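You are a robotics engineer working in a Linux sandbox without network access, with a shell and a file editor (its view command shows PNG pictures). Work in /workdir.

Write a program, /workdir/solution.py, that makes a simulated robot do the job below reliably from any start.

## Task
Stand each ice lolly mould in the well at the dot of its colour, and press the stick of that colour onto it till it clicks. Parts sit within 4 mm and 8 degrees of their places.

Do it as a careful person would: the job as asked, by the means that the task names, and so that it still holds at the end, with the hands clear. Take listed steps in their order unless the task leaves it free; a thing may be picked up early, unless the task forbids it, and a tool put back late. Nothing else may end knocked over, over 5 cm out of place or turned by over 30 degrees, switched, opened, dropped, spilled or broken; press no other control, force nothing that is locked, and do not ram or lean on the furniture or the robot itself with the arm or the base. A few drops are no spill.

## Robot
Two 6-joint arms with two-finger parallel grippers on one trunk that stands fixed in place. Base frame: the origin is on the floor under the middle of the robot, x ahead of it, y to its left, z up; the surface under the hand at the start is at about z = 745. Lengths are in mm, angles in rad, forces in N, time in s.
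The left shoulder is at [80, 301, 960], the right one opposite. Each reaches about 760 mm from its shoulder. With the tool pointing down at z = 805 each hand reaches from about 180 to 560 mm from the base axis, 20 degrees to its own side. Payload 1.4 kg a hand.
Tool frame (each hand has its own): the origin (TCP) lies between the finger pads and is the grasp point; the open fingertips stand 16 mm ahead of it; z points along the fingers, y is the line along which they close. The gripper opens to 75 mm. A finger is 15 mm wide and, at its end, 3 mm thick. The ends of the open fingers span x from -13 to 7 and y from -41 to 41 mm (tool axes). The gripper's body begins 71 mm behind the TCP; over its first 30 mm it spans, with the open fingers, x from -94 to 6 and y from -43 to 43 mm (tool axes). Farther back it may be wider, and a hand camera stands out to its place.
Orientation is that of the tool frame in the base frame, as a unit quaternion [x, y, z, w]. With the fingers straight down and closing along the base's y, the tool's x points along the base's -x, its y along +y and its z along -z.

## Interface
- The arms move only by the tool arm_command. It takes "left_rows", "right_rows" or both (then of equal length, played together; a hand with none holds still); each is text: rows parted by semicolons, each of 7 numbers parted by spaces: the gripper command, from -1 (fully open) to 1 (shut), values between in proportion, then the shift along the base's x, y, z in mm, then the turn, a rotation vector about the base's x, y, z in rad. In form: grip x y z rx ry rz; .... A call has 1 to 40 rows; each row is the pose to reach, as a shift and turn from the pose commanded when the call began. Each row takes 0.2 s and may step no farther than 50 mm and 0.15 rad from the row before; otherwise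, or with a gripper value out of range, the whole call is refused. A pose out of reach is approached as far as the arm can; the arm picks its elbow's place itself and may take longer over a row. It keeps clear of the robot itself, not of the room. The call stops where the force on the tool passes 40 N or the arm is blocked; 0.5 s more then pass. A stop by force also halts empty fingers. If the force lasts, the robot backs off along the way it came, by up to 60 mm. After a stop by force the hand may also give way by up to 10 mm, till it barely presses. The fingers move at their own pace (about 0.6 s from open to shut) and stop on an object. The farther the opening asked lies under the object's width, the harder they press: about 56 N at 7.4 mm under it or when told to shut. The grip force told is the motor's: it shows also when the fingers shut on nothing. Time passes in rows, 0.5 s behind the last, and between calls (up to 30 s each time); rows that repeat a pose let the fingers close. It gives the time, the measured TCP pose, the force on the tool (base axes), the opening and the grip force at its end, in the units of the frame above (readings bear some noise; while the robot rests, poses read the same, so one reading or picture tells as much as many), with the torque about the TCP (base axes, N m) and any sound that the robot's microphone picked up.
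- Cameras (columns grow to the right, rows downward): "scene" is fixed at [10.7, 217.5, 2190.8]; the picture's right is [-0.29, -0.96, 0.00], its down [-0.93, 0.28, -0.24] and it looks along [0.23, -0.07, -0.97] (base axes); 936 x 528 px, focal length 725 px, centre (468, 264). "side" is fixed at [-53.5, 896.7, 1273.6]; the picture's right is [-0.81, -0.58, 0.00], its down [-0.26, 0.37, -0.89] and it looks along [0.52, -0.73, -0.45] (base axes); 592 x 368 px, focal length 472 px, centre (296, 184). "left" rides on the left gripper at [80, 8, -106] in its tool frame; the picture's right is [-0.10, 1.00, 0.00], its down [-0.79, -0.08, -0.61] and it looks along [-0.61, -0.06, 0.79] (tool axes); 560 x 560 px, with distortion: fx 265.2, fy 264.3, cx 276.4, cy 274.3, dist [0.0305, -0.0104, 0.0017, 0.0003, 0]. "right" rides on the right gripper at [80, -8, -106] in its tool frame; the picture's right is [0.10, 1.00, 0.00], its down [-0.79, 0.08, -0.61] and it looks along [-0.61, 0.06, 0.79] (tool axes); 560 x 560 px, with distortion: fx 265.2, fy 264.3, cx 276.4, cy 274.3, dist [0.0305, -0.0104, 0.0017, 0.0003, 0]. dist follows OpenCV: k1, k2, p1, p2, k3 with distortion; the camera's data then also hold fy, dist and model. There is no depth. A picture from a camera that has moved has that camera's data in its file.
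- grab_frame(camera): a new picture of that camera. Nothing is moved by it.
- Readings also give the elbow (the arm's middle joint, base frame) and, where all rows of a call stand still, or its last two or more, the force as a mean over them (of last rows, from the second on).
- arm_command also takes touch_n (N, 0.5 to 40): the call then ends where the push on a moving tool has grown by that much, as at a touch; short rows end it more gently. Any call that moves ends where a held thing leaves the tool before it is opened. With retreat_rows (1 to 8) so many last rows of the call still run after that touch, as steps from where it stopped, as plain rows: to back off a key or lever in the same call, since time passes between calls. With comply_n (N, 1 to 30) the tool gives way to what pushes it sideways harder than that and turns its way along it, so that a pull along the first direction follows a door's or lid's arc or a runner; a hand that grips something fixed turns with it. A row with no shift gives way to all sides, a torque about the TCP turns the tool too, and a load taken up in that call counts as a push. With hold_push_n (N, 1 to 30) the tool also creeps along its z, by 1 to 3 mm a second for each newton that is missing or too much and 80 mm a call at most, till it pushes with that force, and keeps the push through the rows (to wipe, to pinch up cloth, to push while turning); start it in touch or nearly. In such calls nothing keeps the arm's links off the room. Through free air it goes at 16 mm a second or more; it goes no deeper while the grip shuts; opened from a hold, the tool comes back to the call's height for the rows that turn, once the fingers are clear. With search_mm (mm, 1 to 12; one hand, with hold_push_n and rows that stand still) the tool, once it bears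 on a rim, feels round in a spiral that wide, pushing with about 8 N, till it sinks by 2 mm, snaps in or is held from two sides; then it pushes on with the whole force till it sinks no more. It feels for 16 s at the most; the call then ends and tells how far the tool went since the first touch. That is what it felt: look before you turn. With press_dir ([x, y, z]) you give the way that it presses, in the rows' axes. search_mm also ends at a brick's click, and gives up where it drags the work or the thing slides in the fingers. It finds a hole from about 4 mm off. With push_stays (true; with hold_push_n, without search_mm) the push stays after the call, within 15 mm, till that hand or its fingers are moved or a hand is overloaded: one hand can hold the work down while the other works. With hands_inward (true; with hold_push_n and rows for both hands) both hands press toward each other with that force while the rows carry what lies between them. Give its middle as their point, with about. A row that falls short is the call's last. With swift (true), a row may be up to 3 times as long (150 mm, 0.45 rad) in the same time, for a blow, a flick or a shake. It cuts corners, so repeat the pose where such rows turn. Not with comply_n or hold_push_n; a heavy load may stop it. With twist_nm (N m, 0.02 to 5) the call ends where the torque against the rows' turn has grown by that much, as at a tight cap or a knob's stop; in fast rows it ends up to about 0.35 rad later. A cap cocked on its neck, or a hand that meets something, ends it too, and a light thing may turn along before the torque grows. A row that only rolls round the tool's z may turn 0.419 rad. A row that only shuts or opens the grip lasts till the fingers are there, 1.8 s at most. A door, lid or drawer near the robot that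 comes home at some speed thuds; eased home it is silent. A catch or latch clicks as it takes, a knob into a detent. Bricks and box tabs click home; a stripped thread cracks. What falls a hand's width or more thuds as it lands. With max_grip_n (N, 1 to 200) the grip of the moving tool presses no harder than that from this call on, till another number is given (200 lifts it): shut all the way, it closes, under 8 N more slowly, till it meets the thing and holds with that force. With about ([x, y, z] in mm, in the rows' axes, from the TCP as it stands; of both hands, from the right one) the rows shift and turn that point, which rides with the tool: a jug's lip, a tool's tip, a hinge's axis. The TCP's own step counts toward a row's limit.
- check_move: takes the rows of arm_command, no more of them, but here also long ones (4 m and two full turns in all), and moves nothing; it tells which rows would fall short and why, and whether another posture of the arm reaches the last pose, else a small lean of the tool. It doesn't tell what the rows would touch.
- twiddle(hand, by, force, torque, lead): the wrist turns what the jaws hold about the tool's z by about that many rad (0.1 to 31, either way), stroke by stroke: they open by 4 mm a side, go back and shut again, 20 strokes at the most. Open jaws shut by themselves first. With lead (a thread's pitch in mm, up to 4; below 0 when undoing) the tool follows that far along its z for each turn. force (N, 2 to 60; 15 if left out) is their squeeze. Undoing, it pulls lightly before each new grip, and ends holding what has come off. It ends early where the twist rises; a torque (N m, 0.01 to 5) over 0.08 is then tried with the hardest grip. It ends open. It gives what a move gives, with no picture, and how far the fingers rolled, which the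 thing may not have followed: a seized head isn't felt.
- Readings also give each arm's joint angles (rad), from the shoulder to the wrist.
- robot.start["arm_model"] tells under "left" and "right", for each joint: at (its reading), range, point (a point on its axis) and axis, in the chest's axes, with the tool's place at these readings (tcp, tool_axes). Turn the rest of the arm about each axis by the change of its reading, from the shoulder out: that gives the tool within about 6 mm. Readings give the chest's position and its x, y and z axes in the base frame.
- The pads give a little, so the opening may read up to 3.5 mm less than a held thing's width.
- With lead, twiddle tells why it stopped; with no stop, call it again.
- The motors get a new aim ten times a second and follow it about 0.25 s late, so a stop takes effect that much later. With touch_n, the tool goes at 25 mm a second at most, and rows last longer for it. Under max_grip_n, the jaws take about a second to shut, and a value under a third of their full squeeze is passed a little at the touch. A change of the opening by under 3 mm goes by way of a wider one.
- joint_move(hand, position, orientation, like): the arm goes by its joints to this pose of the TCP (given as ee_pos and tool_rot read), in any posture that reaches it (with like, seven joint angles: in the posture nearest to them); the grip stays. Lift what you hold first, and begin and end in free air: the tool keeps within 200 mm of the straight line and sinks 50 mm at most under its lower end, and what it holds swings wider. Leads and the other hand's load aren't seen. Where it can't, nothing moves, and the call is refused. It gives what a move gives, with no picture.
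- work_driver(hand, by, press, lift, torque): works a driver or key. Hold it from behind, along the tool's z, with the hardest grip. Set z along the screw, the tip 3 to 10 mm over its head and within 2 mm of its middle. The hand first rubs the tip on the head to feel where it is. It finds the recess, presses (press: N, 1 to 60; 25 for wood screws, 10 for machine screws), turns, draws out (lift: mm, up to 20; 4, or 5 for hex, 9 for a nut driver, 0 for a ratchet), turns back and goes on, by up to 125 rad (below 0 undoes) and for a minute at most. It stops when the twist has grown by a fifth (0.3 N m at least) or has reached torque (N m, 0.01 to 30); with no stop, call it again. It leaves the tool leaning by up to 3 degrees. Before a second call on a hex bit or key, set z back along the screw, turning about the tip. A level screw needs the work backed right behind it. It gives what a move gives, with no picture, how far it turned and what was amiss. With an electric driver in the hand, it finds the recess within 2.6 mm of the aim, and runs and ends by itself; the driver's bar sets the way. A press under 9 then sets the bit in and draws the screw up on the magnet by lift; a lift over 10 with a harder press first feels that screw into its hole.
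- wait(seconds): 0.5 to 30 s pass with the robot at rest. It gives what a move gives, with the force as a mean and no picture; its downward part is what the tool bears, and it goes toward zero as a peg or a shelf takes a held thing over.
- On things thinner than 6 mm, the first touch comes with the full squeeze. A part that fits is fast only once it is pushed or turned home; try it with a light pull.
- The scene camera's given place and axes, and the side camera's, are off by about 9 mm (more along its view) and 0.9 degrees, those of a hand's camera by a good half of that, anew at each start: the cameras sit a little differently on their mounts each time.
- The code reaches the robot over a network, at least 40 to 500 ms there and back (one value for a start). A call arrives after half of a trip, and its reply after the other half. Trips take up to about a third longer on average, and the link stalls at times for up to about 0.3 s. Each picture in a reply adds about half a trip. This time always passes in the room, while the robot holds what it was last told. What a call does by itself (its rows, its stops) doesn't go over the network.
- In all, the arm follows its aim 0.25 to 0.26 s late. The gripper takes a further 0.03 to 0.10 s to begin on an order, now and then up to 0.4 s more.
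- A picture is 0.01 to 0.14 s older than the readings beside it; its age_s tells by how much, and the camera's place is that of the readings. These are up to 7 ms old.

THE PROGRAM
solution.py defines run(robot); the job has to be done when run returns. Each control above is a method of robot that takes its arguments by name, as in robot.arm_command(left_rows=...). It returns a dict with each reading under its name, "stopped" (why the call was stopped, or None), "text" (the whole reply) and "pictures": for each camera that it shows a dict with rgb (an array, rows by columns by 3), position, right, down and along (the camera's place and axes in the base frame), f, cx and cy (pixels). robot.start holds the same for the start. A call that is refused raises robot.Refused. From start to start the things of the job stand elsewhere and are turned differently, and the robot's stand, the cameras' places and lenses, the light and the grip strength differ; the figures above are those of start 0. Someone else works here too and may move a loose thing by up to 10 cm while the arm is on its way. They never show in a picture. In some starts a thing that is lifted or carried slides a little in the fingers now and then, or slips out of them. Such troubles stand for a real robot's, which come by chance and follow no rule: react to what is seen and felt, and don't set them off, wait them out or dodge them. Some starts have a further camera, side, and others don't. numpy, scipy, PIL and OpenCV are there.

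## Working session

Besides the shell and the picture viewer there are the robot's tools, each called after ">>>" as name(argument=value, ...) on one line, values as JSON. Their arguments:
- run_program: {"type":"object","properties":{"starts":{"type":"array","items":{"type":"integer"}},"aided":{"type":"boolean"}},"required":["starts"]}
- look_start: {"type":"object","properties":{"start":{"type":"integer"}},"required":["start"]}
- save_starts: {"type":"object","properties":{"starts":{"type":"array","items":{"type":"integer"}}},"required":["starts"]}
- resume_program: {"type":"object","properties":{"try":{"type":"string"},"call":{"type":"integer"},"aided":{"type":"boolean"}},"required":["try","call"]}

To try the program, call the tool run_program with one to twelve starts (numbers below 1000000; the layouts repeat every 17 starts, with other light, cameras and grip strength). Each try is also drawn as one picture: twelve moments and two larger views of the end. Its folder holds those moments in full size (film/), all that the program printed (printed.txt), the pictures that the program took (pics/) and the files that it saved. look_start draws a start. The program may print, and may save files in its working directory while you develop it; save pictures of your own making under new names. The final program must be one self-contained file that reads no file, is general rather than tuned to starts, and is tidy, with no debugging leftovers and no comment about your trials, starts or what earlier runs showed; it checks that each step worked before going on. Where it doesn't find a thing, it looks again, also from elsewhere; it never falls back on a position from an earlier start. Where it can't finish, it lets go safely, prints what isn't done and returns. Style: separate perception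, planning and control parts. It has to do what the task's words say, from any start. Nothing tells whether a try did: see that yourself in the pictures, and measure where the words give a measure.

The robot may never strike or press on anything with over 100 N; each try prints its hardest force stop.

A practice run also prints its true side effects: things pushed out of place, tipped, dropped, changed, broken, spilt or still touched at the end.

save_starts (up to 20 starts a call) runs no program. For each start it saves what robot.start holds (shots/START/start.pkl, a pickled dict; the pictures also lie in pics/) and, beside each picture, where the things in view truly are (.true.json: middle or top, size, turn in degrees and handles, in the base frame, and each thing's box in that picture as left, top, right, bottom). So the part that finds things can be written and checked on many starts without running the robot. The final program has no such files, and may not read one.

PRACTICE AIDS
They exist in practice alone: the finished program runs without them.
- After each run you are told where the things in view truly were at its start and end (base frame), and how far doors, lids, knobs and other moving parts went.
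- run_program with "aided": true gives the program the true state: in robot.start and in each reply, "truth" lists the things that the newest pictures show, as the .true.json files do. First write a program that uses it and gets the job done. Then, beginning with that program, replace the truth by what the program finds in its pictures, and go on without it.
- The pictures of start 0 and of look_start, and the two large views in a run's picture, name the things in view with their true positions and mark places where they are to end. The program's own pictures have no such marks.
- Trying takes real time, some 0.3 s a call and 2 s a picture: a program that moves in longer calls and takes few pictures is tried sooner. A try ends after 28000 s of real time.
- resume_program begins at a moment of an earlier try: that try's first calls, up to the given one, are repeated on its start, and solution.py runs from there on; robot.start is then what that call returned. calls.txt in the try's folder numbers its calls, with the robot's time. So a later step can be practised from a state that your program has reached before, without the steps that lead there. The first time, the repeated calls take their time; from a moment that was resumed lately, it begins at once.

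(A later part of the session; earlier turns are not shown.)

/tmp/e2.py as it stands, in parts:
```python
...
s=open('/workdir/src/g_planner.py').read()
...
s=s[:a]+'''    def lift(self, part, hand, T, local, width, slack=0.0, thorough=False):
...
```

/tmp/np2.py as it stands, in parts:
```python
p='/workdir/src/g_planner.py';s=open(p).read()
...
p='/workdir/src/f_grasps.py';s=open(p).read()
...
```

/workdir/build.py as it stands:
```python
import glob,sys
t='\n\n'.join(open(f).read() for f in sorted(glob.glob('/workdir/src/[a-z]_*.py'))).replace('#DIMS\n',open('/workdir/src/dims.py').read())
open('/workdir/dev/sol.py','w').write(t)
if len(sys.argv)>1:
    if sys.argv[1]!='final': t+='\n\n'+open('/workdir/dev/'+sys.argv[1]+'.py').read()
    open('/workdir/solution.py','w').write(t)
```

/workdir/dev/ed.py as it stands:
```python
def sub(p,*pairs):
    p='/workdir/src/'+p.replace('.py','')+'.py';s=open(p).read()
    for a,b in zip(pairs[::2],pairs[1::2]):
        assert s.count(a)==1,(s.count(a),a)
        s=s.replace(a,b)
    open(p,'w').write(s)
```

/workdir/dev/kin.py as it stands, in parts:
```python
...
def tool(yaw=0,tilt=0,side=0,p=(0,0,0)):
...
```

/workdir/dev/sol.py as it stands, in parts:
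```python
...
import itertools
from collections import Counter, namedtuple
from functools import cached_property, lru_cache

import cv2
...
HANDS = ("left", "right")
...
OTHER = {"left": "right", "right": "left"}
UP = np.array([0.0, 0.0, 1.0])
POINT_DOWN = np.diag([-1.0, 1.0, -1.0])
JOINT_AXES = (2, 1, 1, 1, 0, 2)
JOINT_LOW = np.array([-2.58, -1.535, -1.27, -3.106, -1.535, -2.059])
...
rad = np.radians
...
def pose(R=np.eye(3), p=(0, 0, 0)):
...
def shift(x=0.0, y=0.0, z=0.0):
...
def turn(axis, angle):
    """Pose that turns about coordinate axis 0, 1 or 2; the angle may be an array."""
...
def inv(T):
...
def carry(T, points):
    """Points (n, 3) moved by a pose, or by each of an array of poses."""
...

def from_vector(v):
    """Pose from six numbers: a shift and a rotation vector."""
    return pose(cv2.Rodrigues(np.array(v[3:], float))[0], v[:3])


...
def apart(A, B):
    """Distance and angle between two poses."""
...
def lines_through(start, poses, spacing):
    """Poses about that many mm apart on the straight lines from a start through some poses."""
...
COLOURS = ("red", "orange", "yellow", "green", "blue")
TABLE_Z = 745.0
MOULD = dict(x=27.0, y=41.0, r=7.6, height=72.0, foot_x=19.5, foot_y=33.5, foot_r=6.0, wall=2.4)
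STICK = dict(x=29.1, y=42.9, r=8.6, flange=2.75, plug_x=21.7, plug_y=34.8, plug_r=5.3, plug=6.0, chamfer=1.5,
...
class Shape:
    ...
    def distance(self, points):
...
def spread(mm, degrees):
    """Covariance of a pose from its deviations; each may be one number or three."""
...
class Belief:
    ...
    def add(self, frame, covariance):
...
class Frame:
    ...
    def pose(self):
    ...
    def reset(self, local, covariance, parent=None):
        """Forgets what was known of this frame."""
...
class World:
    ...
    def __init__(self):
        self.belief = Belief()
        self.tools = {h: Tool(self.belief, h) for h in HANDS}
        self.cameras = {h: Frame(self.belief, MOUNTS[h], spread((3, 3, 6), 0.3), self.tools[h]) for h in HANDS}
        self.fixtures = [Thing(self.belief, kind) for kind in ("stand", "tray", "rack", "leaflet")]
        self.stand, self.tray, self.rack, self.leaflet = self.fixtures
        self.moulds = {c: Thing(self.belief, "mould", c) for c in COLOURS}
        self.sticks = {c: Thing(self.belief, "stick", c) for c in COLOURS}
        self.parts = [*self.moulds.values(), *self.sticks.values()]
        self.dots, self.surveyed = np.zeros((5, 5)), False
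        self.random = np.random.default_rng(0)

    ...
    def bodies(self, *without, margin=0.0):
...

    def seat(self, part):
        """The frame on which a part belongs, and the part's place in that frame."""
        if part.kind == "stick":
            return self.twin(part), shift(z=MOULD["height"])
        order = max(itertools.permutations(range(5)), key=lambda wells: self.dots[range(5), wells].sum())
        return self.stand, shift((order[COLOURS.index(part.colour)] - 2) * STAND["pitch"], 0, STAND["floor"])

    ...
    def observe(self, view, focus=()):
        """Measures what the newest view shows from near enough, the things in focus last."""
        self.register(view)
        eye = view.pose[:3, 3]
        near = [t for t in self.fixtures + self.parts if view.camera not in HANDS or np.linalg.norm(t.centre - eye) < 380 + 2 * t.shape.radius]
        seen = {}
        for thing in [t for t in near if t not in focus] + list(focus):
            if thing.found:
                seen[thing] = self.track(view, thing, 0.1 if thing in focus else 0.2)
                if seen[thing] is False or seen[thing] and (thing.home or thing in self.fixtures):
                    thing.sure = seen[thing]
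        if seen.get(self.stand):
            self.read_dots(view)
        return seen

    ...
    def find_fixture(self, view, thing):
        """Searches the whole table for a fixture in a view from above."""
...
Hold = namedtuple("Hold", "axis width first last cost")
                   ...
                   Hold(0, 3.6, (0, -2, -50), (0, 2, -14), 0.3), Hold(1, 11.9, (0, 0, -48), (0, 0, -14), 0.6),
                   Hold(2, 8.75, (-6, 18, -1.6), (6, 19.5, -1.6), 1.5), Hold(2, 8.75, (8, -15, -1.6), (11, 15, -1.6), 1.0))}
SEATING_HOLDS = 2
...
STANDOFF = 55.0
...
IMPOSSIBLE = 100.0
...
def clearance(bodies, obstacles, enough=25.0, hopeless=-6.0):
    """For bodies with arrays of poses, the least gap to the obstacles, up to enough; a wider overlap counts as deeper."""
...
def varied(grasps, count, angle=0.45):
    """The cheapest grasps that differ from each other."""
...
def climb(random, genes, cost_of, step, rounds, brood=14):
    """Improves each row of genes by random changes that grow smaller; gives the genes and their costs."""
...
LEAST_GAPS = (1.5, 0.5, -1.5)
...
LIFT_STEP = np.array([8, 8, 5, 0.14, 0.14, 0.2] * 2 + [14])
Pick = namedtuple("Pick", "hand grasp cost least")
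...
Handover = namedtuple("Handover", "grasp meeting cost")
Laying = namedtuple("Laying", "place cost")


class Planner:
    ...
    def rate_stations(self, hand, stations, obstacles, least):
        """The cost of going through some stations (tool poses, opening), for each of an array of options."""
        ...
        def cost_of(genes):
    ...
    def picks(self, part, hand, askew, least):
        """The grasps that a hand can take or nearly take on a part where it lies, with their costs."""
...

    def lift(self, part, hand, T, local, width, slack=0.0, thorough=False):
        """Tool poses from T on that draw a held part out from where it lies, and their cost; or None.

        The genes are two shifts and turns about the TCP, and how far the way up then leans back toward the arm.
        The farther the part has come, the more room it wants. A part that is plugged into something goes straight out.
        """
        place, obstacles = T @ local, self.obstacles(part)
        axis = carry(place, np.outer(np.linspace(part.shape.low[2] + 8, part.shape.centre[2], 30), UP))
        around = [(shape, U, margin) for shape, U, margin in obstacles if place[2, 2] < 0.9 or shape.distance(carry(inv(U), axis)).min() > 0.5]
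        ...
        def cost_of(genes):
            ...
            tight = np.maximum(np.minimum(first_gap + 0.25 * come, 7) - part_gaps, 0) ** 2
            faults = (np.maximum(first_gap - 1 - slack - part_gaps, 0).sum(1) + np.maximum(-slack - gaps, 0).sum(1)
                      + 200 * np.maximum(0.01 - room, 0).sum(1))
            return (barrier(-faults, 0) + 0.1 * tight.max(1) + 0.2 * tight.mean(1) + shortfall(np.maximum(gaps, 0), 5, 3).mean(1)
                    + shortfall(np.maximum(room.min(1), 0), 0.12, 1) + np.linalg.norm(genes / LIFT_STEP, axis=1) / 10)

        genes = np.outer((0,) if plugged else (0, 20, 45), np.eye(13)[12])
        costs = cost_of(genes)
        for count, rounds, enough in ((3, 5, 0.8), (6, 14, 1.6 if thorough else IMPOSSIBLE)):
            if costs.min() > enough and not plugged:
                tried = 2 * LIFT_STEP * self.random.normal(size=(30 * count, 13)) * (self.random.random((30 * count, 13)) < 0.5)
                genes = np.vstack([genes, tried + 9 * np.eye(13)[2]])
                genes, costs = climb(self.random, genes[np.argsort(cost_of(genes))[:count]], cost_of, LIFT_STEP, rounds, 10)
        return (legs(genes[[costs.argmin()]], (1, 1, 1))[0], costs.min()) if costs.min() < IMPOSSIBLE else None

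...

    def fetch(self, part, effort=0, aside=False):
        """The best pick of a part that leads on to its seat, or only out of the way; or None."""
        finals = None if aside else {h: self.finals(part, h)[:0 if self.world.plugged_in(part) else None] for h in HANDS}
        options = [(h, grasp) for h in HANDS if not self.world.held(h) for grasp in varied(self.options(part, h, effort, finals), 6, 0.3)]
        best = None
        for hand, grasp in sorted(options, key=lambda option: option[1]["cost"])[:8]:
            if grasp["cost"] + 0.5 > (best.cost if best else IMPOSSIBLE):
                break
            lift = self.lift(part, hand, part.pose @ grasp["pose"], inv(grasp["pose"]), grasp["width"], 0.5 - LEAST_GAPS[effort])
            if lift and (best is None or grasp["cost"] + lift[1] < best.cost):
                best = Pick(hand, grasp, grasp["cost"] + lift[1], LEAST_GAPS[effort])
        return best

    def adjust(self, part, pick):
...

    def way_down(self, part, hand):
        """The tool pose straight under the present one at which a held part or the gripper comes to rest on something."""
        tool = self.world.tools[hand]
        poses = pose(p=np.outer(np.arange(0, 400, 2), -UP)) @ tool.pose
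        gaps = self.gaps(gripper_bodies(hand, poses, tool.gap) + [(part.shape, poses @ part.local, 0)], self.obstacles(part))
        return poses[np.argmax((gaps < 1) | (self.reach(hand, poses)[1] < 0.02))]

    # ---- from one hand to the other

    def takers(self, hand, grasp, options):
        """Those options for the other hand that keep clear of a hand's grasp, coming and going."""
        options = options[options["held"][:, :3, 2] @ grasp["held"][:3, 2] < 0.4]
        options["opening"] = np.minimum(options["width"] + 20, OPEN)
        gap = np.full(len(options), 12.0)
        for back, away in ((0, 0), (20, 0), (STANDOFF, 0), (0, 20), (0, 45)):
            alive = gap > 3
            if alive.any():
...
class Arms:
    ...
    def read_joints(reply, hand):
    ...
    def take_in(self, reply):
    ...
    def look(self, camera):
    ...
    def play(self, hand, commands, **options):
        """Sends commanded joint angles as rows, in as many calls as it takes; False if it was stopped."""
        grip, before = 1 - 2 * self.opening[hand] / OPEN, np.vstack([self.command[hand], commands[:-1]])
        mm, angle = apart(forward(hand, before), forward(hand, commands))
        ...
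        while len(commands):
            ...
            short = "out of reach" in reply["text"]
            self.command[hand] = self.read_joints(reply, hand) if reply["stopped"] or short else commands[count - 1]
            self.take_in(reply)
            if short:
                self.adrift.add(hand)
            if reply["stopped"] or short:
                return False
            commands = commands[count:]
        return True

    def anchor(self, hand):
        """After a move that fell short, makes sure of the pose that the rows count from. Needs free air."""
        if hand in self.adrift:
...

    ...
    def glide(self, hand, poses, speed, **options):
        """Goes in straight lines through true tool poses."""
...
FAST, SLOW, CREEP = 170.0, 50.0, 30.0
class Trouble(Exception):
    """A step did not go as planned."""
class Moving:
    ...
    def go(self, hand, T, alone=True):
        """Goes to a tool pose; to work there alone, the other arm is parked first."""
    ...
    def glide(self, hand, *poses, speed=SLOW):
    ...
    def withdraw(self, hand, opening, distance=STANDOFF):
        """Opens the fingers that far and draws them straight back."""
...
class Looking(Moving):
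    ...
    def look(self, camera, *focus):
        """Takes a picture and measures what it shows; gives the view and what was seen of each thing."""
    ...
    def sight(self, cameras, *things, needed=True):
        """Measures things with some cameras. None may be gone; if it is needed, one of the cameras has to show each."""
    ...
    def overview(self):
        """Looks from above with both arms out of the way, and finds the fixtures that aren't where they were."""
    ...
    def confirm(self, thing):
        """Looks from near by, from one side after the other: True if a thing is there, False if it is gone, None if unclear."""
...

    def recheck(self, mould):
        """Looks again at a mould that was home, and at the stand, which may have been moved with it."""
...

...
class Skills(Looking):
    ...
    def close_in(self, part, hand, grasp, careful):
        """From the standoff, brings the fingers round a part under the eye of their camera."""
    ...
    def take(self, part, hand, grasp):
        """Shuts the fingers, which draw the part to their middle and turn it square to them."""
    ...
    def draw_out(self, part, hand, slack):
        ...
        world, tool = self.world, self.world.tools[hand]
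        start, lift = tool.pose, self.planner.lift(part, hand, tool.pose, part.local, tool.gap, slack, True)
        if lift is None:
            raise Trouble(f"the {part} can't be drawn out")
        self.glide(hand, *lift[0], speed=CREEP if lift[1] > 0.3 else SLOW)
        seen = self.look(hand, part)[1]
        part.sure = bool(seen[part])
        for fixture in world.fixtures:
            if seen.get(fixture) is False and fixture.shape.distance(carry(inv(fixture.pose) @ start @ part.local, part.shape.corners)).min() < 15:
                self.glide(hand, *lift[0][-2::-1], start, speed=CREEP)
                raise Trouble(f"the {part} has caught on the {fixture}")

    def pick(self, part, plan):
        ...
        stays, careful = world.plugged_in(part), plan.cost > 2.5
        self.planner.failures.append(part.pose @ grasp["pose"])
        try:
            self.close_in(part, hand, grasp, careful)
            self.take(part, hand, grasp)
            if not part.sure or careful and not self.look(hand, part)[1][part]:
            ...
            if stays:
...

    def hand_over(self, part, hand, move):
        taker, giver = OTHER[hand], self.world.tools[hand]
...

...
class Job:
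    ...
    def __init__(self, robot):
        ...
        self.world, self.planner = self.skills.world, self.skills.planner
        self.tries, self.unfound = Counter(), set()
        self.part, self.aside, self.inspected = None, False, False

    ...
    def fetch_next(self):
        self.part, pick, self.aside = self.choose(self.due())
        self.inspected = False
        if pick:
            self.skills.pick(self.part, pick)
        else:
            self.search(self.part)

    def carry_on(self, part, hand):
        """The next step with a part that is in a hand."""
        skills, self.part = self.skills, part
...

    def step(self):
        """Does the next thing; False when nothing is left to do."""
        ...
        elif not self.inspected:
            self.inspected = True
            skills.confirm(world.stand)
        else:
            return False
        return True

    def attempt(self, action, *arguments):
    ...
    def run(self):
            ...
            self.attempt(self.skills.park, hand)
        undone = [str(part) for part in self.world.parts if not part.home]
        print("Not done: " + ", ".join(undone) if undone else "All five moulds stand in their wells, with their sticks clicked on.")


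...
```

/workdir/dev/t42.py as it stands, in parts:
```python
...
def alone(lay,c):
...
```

```bash
cd /workdir/dev; export OMP_NUM_THREADS=1 OPENBLAS_NUM_THREADS=1; python3 - <<'E'
from ed import sub
sub('a_geometry','''def from_vector(v):''','''def on_table(T):
    """The upright pose on the table that is nearest to T."""
    return shift(T[0, 3], T[1, 3], TABLE_Z) @ turn(2, np.arctan2(T[1, 0], T[0, 0]))


def from_vector(v):''',
'''UP = np.array([0.0, 0.0, 1.0])
''','''UP = np.array([0.0, 0.0, 1.0])
TABLE_Z = 745.0
''','from collections import Counter, namedtuple\n','from collections import Counter, namedtuple\nfrom contextlib import contextmanager\n')
sub('b_shapes','TABLE_Z = 745.0\n','')
sub('f_grasps','''Hold(2, 8.75, (-6, 18, -1.6), (6, 19.5, -1.6), 1.5), Hold(2, 8.75, (8, -15, -1.6), (11, 15, -1.6), 1.0))}''',
'''Hold(2, 8.75, (-6, 18, -1.6), (6, 19.5, -1.6), 1.5), Hold(2, 8.75, (8, -15, -1.6), (11, 15, -1.6), 1.5)),
         "rack": (Hold(1, 46.0, (-20, 50, 58.5), (20, 50, 58.5), 0.0),)}''')
sub('e_world','''        self.dots, self.surveyed = np.zeros((5, 5)), False
''','''        self.dots, self.surveyed, self.rack_place = np.zeros((5, 5)), False, None
''',
'''    def seat(self, part):
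''','''    def touching(self, part, fixture, gap=3.0):
        return part.found and fixture.found and fixture.shape.distance(carry(inv(fixture.pose) @ part.pose, part.shape.corners)).min() < gap

    def in_rack(self):
        return [p for p in self.parts if p.parent is None and self.touching(p, self.rack) and np.abs(carry(inv(self.rack.pose), p.pose[None, :3, 3]))[0, :2].max() < 110]

    def note_rack(self):
        """The rack belongs where it stood when a hand first came to it."""
        if self.rack_place is None and self.rack.found:
            self.rack_place = on_table(self.rack.pose)

    def rack_astray(self):
        mm, angle = (0, 0) if self.rack_place is None else apart(self.rack_place, self.rack.pose)
        return mm > 25 or angle > rad(14)

    @contextmanager
    def supposing(self, things, move):
        """For a while, has some things moved together."""
        places = [thing.local for thing in things]
        for thing in things:
            thing.local = move @ thing.local
        yield
        for thing, place in zip(things, places):
            thing.local = place

    def seat(self, part):
''',
'''        if thing.found:
            starts = [T for T in starts if apart(T, thing.pose)[1] < 1.2] + [thing.pose]
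''','''        if thing.found:
            starts = [T for T in starts if apart(T, thing.pose)[1] < np.pi / 2] + [thing.pose]
''')
sub('g_planner',
'''Laying = namedtuple("Laying", "place cost")
''','''Laying = namedtuple("Laying", "place cost")
Shifting = namedtuple("Shifting", "hand grasp way cost")
''',
'''    def lift(self, part, hand, T, local, width, slack=0.0, thorough=False):''','''    def lift(self, part, hand, T, local, width, slack, searches):''',
'''        for count, rounds, enough in ((3, 5, 0.8), (6, 14, 1.6 if thorough else IMPOSSIBLE)):
            if costs.min() > enough and not plugged:
                tried = 2 * LIFT_STEP * self.random.normal(size=(30 * count, 13)) * (self.random.random((30 * count, 13)) < 0.5)
                genes = np.vstack([genes, tried + 9 * np.eye(13)[2]])
                genes, costs = climb(self.random, genes[np.argsort(cost_of(genes))[:count]], cost_of, LIFT_STEP, rounds, 10)
''','''        for search in range(0 if plugged else searches):
            if costs.min() > 0.8 + search / searches:
                count, rounds = (6, 14) if search else (3, 5)
                tried = 2 * LIFT_STEP * self.random.normal(size=(30 * count, 13)) * (self.random.random((30 * count, 13)) < 0.5)
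                tried = np.vstack([genes[:3], tried + 9 * np.eye(13)[2]])
                found, found_costs = climb(self.random, tried[np.argsort(cost_of(tried))[:count]], cost_of, LIFT_STEP, rounds, 10)
                genes, costs = np.vstack([genes, found]), np.append(costs, found_costs)
''',
'''    def fetch(self, part, effort=0, aside=False):
        """The best pick of a part that leads on to its seat, or only out of the way; or None."""''',
'''    def fetch(self, part, effort=0, aside=False, limit=IMPOSSIBLE):
        """The best pick of a part that leads on to its seat, or only out of the way; or None if none costs less than the limit."""''',
'''            if grasp["cost"] + 0.5 > (best.cost if best else IMPOSSIBLE):
                break
            lift = self.lift(part, hand, part.pose @ grasp["pose"], inv(grasp["pose"]), grasp["width"], 0.5 - LEAST_GAPS[effort])
            if lift and (best is None or grasp["cost"] + lift[1] < best.cost):
                best = Pick(hand, grasp, grasp["cost"] + lift[1], LEAST_GAPS[effort])
        return best
''','''            if grasp["cost"] + 0.5 > limit:
                break
            lift = self.lift(part, hand, part.pose @ grasp["pose"], inv(grasp["pose"]), grasp["width"], 0.5 - LEAST_GAPS[effort], 3)
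            if lift and grasp["cost"] + lift[1] < limit:
                limit = grasp["cost"] + lift[1]
                best = Pick(hand, grasp, limit, LEAST_GAPS[effort])
        return best
''',
'''    # ---- from one hand to the other
''','''    # ---- moving the rack

    def shifting(self, place):
        """How a hand can carry the rack to a place, just over the table, with the turn last or first; or None."""
        rack, options = self.world.rack, []
        start, obstacles = on_table(rack.pose), self.obstacles(rack, *self.world.in_rack())
        least = min(10, clearance([(rack.shape, np.array([start, place]), 0)], obstacles).min() - 2)
        for corner in (pose(start[:3, :3], place[:3, 3]), pose(place[:3, :3], start[:3, 3])):
            way = lines_through(start, [shift(z=10) @ T for T in (start, corner, place)] + [place], 25)
            for hand in HANDS if clearance([(rack.shape, way, 0)], obstacles).min() > least else ():
                grasps = varied(self.picks(rack, hand, False, LEAST_GAPS[0]), 60, 0.15)
                if len(grasps):
                    stations = [(place @ grasps["held"] @ shift(z=-back), grasps["opening"]) for back in (0, STANDOFF)]
                    stations += [(T @ grasps["held"], grasps["width"]) for T in way]
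                    costs = grasps["cost"] + self.rate_stations(hand, stations, obstacles, LEAST_GAPS[0])
                    options.append(Shifting(hand, grasps[costs.argmin()], way, costs.min()))
        return min((option for option in options if option.cost < IMPOSSIBLE), key=lambda option: option.cost, default=None)

    def easing(self, part):
        """A shifting of the rack to a free spot that makes a part in it or by it much easier to pick; or None."""
        world, rack = self.world, self.world.rack
        pick = self.fetch(part, 0, True) if rack.found else None
        limit, load, best = pick.cost - 2.5 if pick else 12.0, world.in_rack(), None
        spots = np.array(list(itertools.product((350, 390), range(-440, 200, 40), [TABLE_Z])), float)
        for shape, T, _ in world.bodies(rack, *load):
            spots = spots[shape.distance(carry(inv(T), spots + 15 * UP)) > rack.shape.radius + 12]
        spots = spots[np.argsort(np.linalg.norm(spots - rack.pose[:3, 3] - (0, -40, 0), axis=1))][:12:4]
        for spot in spots if rack.found else ():
            for yaw in (0, 50, -50, 90, -90, 140, -140) if part in load else (0,):
                place = pose(p=spot) @ turn(2, rad(yaw)) @ pose(on_table(rack.pose)[:3, :3])
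                shifting = self.shifting(place) if limit > 1.5 else None
                if shifting:
                    with world.supposing([rack, *load], place @ inv(rack.pose)):
                        pick = self.fetch(part, 0, True, limit)
                    if pick:
                        limit, best = pick.cost - 1, shifting
            if best:
                break
        return best

    def restoring(self):
        """A shifting of the rack back to its place, or as near to it as there is room; or None."""
        places = (shift(x, y) @ self.world.rack_place for x, y in ((0, 0), (-15, 0), (0, -15), (0, 15), (-15, -15), (15, 0)))
        return next(filter(None, map(self.shifting, places)), None)

    # ---- from one hand to the other
''')
sub('h_control','''            self.command[hand] = self.read_joints(reply, hand) if reply["stopped"] or short else commands[count - 1]
            self.take_in(reply)
            if short:
                self.adrift.add(hand)
            if reply["stopped"] or short:
                return False
''','''            self.command[hand] = commands[count - 1]
            for halted in HANDS if reply["stopped"] else [hand] * short:
                self.command[halted] = self.read_joints(reply, halted)
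                self.adrift.add(halted)
            self.take_in(reply)
            if reply["stopped"] or short:
                return False
''','"""After a move that fell short, makes sure of the pose that the rows count from. Needs free air."""',
'"""After a move that was stopped or fell short, makes sure of the pose that the rows count from. Needs free air."""')
sub('i_skills','''    def recheck(self, mould):''','''    def lies_flat(self, fixture):
        """Whether a near look shows a fixture lying on the table, if not just where it was."""
        if not self.confirm(fixture):
            self.world.find_fixture(self.arms.look("scene"), fixture)
            fixture.sure = bool(self.confirm(fixture))
        return fixture.sure

    def recheck(self, mould):''',
'''        start, lift = tool.pose, self.planner.lift(part, hand, tool.pose, part.local, tool.gap, slack, True)
        if lift is None:
            raise Trouble(f"the {part} can't be drawn out")
        self.glide(hand, *lift[0], speed=CREEP if lift[1] > 0.3 else SLOW)
        seen = self.look(hand, part)[1]
        part.sure = bool(seen[part])
        for fixture in world.fixtures:
            if seen.get(fixture) is False and fixture.shape.distance(carry(inv(fixture.pose) @ start @ part.local, part.shape.corners)).min() < 15:
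                self.glide(hand, *lift[0][-2::-1], start, speed=CREEP)
''','''        start, lift = tool.pose, self.planner.lift(part, hand, tool.pose, part.local, tool.gap, slack, 10)
        if lift is None or lift[1] > 6:
            raise Trouble(f"the {part} can't be drawn out")
        near = [fixture for fixture in (world.stand, world.rack) if world.touching(part, fixture, 15)]
        self.glide(hand, *lift[0], speed=CREEP if lift[1] > 0.3 else SLOW)
        seen = self.look(hand, part)[1]
        part.sure = bool(seen[part])
        for fixture in near:
            if (lift[1] > 0.5 or seen.get(fixture) is False) and not self.lies_flat(fixture):
                self.glide(hand, *lift[0][-2::-1], start, speed=CREEP)
''',
'''        self.planner.failures.append(part.pose @ grasp["pose"])
''','''        self.planner.failures.append(part.pose @ grasp["pose"])
        if world.touching(part, world.rack, 60):
            world.note_rack()
''',
'''    def hand_over(self, part, hand, move):''','''    def shift_rack(self, move):
        """Carries the rack by one of its bridges; afterwards the rack and what lies in it have to be seen anew."""
        world, rack, hand = self.world, self.world.rack, move.hand
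        self.arms.opening[hand] = move.grasp["opening"]
        self.go(hand, rack.pose @ move.grasp["pose"] @ shift(z=-STANDOFF))
        self.sight([hand], rack, needed=False)
        world.note_rack()
        start, load = rack.pose, world.in_rack()
        try:
            self.close_in(rack, hand, move.grasp, False)
            self.take(rack, hand, move.grasp)
            if not rack.sure:
                raise Trouble("the rack isn't held by its bridge")
            self.glide(hand, *(move.way @ inv(rack.local)))
        finally:
            rack.reset(on_table(rack.pose), spread((8, 8, 0.3), (0.1, 0.1, 4)))
            for part in load:
                part.local = rack.pose @ inv(start) @ part.local
            for thing in (rack, *load):
                thing.sure = False
            self.withdraw(hand, move.grasp["opening"])

    def hand_over(self, part, hand, move):''')
sub('j_job','''        self.inspected = False
        if pick:
            self.skills.pick(self.part, pick)
''','''        self.inspected = False
        if self.part.sure and (pick is None or pick.cost > 9) and self.eased[self.part] <= self.tries[self.part]:
            self.eased[self.part] = self.tries[self.part] + 4
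            if shifting := self.planner.easing(self.part):
                return self.skills.shift_rack(shifting)
        if pick:
            self.skills.pick(self.part, pick)
''',
'''        self.tries, self.unfound = Counter(), set()
''','''        self.tries, self.eased, self.unfound = Counter(), Counter(), set()
''',
'''    def step(self):''','''    def put_rack_back(self):
        self.part, self.inspected = self.world.rack, False
        self.tries[self.part] += 2
        if shifting := self.planner.restoring():
            self.skills.shift_rack(shifting)

    def step(self):''',
'''            self.inspected = True
            skills.confirm(world.stand)
''','''            self.inspected = True
            skills.overview()
            skills.confirm(world.stand)
        elif world.rack_astray() and self.tries[world.rack] < self.PATIENCE:
            self.put_rack_back()
''',
'''        undone = [str(part) for part in self.world.parts if not part.home]
''','''        undone = [str(part) for part in self.world.parts if not part.home] + ["putting the rack back"] * int(self.world.rack_astray())
''')
E
cd ..; python3 build.py; cd dev; cat > t46.py <<'E'
from t42 import *
for a in sys.argv[1:]:
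    w,P,t=alone(int(a[:-1]),a[-1]);T0=time.time();o=[a,best(P,t)]
    w.note_rack();s=P.easing(t);o.append('%.0fs'%(time.time()-T0))
    if s:
        M=s.way[-1]@inv(w.rack.pose);o.append(f'{s.hand} c{s.cost:.1f} to {s.way[-1][:2,3]} turn {np.degrees(np.arctan2(M[1,0],M[0,0])):.0f} tilt {np.degrees(np.arccos(-s.grasp["pose"][2,2])):.0f} load {len(w.in_rack())}')
        for x in [w.rack]+w.in_rack(): x.local=M@x.local
        o.append(best(P,t));r=P.restoring();o.append(r and f'back {r.hand} c{r.cost:.1f}')
    print(*o,flush=True)
E
(python3 t46.py 13b 12y 14o 15b 11r > /tmp/o2 2>&1 &); python3 t46.py 8b 6b 14b 16b 16o 4o 15o 6y 9g; sleep 60; cat /tmp/o2
```

```text
8b - 10s right c0.9 to [ 390. -120.] turn 0 tilt 20 load 1 rh5m2:1.9 back right c0.9
6b lh5m31:5.7 6s right c0.7 to [390. -80.] turn 0 tilt 20 load 1 rh5m0:1.6 back right c0.7
14b rh6m11:5.4 2s
16b lh1m21:5.5 6s right c0.7 to [390. -80.] turn -0 tilt 20 load 1 rh1m2:2.3 back right c0.7
16o !rh1m23:6.5 17s right c0.7 to [390. -80.] turn -0 tilt 20 load 1 rh1m5:3.0 back right c0.7
4o rh6m24:8.3 5s
15o - 3s
6y rh6m9:3.9 3s
9g lh6m15:4.1 50s
13b !lh5m6:7.1 93s right c0.7 to [ 390. -160.] turn 0 tilt 5 load 1 lh6m3:6.5 back right c0.7
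12y !rh7m11:8.5 40s
```

```bash
cd /workdir; cat /tmp/o2; grep -n "def easing" -A24 src/g_planner.py | head -30; pgrep -fa t46
```

```text
13b !lh5m6:7.1 93s right c0.7 to [ 390. -160.] turn 0 tilt 5 load 1 lh6m3:6.5 back right c0.7
12y !rh7m11:8.5 40s
14o rh2m8:5.3 46s
15b !lh2m5:5.0 66s
11r rh4m19:4.7 37s
359:    def easing(self, part):
360-        """A shifting of the rack to a free spot that makes a part in it or by it much easier to pick; or None."""
361-        world, rack = self.world, self.world.rack
362-        pick = self.fetch(part, 0, True) if rack.found else None
363-        limit, load, best = pick.cost - 2.5 if pick else 12.0, world.in_rack(), None
364-        spots = np.array(list(itertools.product((350, 390), range(-440, 200, 40), [TABLE_Z])), float)
365-        for shape, T, _ in world.bodies(rack, *load):
366-            spots = spots[shape.distance(carry(inv(T), spots + 15 * UP)) > rack.shape.radius + 12]
367-        spots = spots[np.argsort(np.linalg.norm(spots - rack.pose[:3, 3] - (0, -40, 0), axis=1))][:12:4]
368-        for spot in spots if rack.found else ():
369-            for yaw in (0, 50, -50, 90, -90, 140, -140) if part in load else (0,):
370-                place = pose(p=spot) @ turn(2, rad(yaw)) @ pose(on_table(rack.pose)[:3, :3])
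371-                shifting = self.shifting(place) if limit > 1.5 else None
372-                if shifting:
373-                    with world.supposing([rack, *load], place @ inv(rack.pose)):
374-                        pick = self.fetch(part, 0, True, limit)
375-                    if pick:
376-                        limit, best = pick.cost - 1, shifting
377-            if best:
378-                break
379-        return best
380-
381-    def restoring(self):
382-        """A shifting of the rack back to its place, or as near to it as there is room; or None."""
383-        places = (shift(x, y) @ self.world.rack_place for x, y in ((0, 0), (-15, 0), (0, -15), (0, 15), (-15, -15), (15, 0)))
```

```bash
cd /workdir; export OMP_NUM_THREADS=1 OPENBLAS_NUM_THREADS=1; grep -h -B1 -E "isn't seen" runs/02[12]*/trace.txt | cut -c1-150; grep -E "lost: \['" runs/022*/trace.txt | sed 's/runs.022_start//; s/trace.txt:\[//; s/ t[0-9]* r[0-9]*\]  *look//' | awk -F'|' '{split($1,a," "); printf "%s %s%s; ", a[1],a[2],$2}' | sed 's/ lost://g'; echo; grep -h "found orange" runs/02[12]*/trace.txt | cut -c1-130; grep -h SURVEY runs/02[12]*/trace.txt | cut -c1-130
```

```text
[457 t928 r1477]   look right blue mould:False 0.1mm 0.0d | lost: ['green mould', 'yellow stick', 'green stick', 'blue mould']
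[457 t928 r1477] TROUBLE the blue mould isn't seen where it was expected
--
[601 t1345 r2063]   look left green stick:None 0.6mm 0.1d | lost: ['blue mould']
[601 t1345 r2063] TROUBLE the green stick isn't seen where it was expected
--
[679 t1552 r2376]   look right blue mould:None 0.7mm 0.1d | lost: []
[679 t1552 r2376] TROUBLE the blue mould isn't seen where it was expected
--
[693 t1611 r2452]   look right blue mould:None 1.7mm 2.2d | lost: []
[693 t1611 r2452] TROUBLE the blue mould isn't seen where it was expected
--
[707 t1667 r2531]   look right blue mould:None 1.2mm 3.1d | lost: []
[707 t1667 r2531] TROUBLE the blue mould isn't seen where it was expected
--
[719 t1726 r2613]   look right blue mould:None 0.7mm 0.4d | lost: []
[719 t1726 r2613] TROUBLE the blue mould isn't seen where it was expected
--
[364 t822 r1205]   look right blue stick:None 0.9mm 0.2d | lost: []
[364 t822 r1205] TROUBLE the blue stick isn't seen where it was expected
--
[375 t860 r1255]   look right blue stick:None 0.0mm 0.0d | lost: []
[375 t860 r1255] TROUBLE the blue stick isn't seen where it was expected
12/26 left ['orange mould']; 12/33 left ['orange mould']; 13/24 side ['yellow mould']; 13/28 left ['orange mould']; 13/35 left ['orange mould']; 13/397 right ['red mould']; 14/38 right ['orange mould']; 14/44 side ['orange mould']; 14/54 side ['orange mould']; 14/525 scene ['rack']; 14/555 left ['rack']; 14/563 scene ['rack', 'blue stick']; 14/564 side ['blue stick']; 14/610 scene ['blue stick']; 14/611 side ['blue stick']; 16/24 side ['orange mould']; 16/43 right ['orange stick']; 16/115 right ['red mould']; 16/454 left ['blue stick']; 16/459 left ['blue stick']; 5/42 left ['orange mould']; 5/46 left ['orange mould']; 8/19 right ['stand']; 
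[63 t165 r245]   found orange mould 1.21 at [346. 556. 784.] tilt 1 true [354.0, 552.0, 781.0] tilt 0
[498 t1024 r1607]   found orange mould 1.14 at [508.  35. 794.] tilt 0 true [511.0, 44.0, 791.0] tilt 0
[53 t150 r210]   found orange mould 1.09 at [409. 523. 786.] tilt 1 true [432.0, 510.0, 785.0] tilt 0
[36 t111 r178]   found orange mould 0.85 at [447. 499. 787.] tilt 1 true [436.0, 503.0, 785.0] tilt 0
[35 t127 r204]   found orange mould 0.97 at [479. 503. 786.] tilt 0 true [463.0, 501.0, 785.0] tilt 0
[60 t163 r261]   found orange mould 1.05 at [473. 514. 785.] tilt 1 true [470.0, 508.0, 785.0] tilt 0
[532 t1081 r1791]   found orange stick 1.17 at [ 550. -104.  764.] tilt 106 true [543.0, -107.0, 766.0] tilt 106
[29 t101 r183]   found orange mould 1.22 at [532. 644. 784.] tilt 1 true [514.0, 652.0, 781.0] tilt 0
[45 t154 r241]   found orange stick 1.12 at [596. -91. 761.] tilt 94 true [592.0, -77.0, 764.0] tilt 91
[331 t644 r1129]   found orange stick 1.19 at [ 799. -261.  762.] tilt 107 true [789.0, -245.0, 762.0] tilt 106
[352 t693 r1192]   found orange stick 1.14 at [ 794. -262.  763.] tilt 106 true [786.0, -245.0, 762.0] tilt 106
[29 t90 r159]   found orange mould 1.05 at [423. 517. 787.] tilt 0 true [417.0, 521.0, 785.0] tilt 0
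[73 t193 r291]   found orange mould 1.08 at [425. 517. 786.] tilt 1 true [418.0, 522.0, 785.0] tilt 0
[36 t112 r177]   found orange mould 1.03 at [498. 507. 786.] tilt 1 true [511.0, 493.0, 785.0] tilt 0
[22 t55 r107] SURVEY rm1.15 om1.02 ym1.23 gm1.11 bm1.05 rs1.15 os1.20 ys1.14 gs1.18 bs1.18[]
[22 t60 r116] SURVEY rm1.09 om1.22 ym1.18 gm1.08 bm1.02 rs1.14 os1.20 ys1.11 gs1.19 bs1.19[]
[22 t50 r105] SURVEY rm1.04 om1.21 ym1.14 gm1.18 bm1.24 rs1.05 os1.18 ys1.17 gs1.20 bs1.21[]
[22 t56 r108] SURVEY rm1.15 om0.92 ym1.17 gm1.04 bm1.10 rs1.21 os1.19 ys1.20 gs1.15 bs0.71[]
[22 t49 r125] SURVEY rm1.08 om0.94 ym1.09 gm1.14 bm1.14 rs1.06 os1.17 ys1.18 gs1.02 bs1.19[]
[22 t62 r142] SURVEY rm1.14 om0.92 ym1.23 gm1.20 bm1.21 rs1.20 os1.19 ys1.17 gs1.17 bs1.15[]
[22 t49 r125] SURVEY rm1.12 om1.09 ym1.21 gm1.16 bm1.19 rs1.21 os1.13 ys1.08 gs1.17 bs1.16[]
[22 t58 r132] SURVEY rm1.04 om0.59 ym1.15 gm1.12 bm0.95 rs1.18 os0.59 ys1.20 gs1.08 bs1.15[]
[22 t50 r130] SURVEY rm1.20 om1.05 ym1.19 gm1.17 bm1.11 rs1.14 os1.22 ys1.22 gs1.12 bs1.18[]
[22 t51 r120] SURVEY rm1.15 om0.98 ym1.16 gm1.14 bm1.21 rs1.20 os1.19 ys1.20 gs1.08 bs0.90[]
[22 t54 r128] SURVEY rm1.02 om0.99 ym1.18 gm1.22 bm1.26 rs1.07 os1.13 ys1.19 gs1.14 bs1.14[]
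```

```bash
cd /workdir; ls; wc -l src/*
```

```text
build.py
dev
dump.py
kin0.py
ov.py
ovz.py
pics
raw.py
runs
shots
solution.py
src
start0
tr.sh
v
   162 src/a_geometry.py
   251 src/b_shapes.py
   396 src/c_vision.py
   128 src/d_belief.py
     9 src/dims.py
   412 src/e_world.py
   142 src/f_grasps.py
   459 src/g_planner.py
   128 src/h_control.py
   409 src/i_skills.py
   135 src/j_job.py
  2631 total
```

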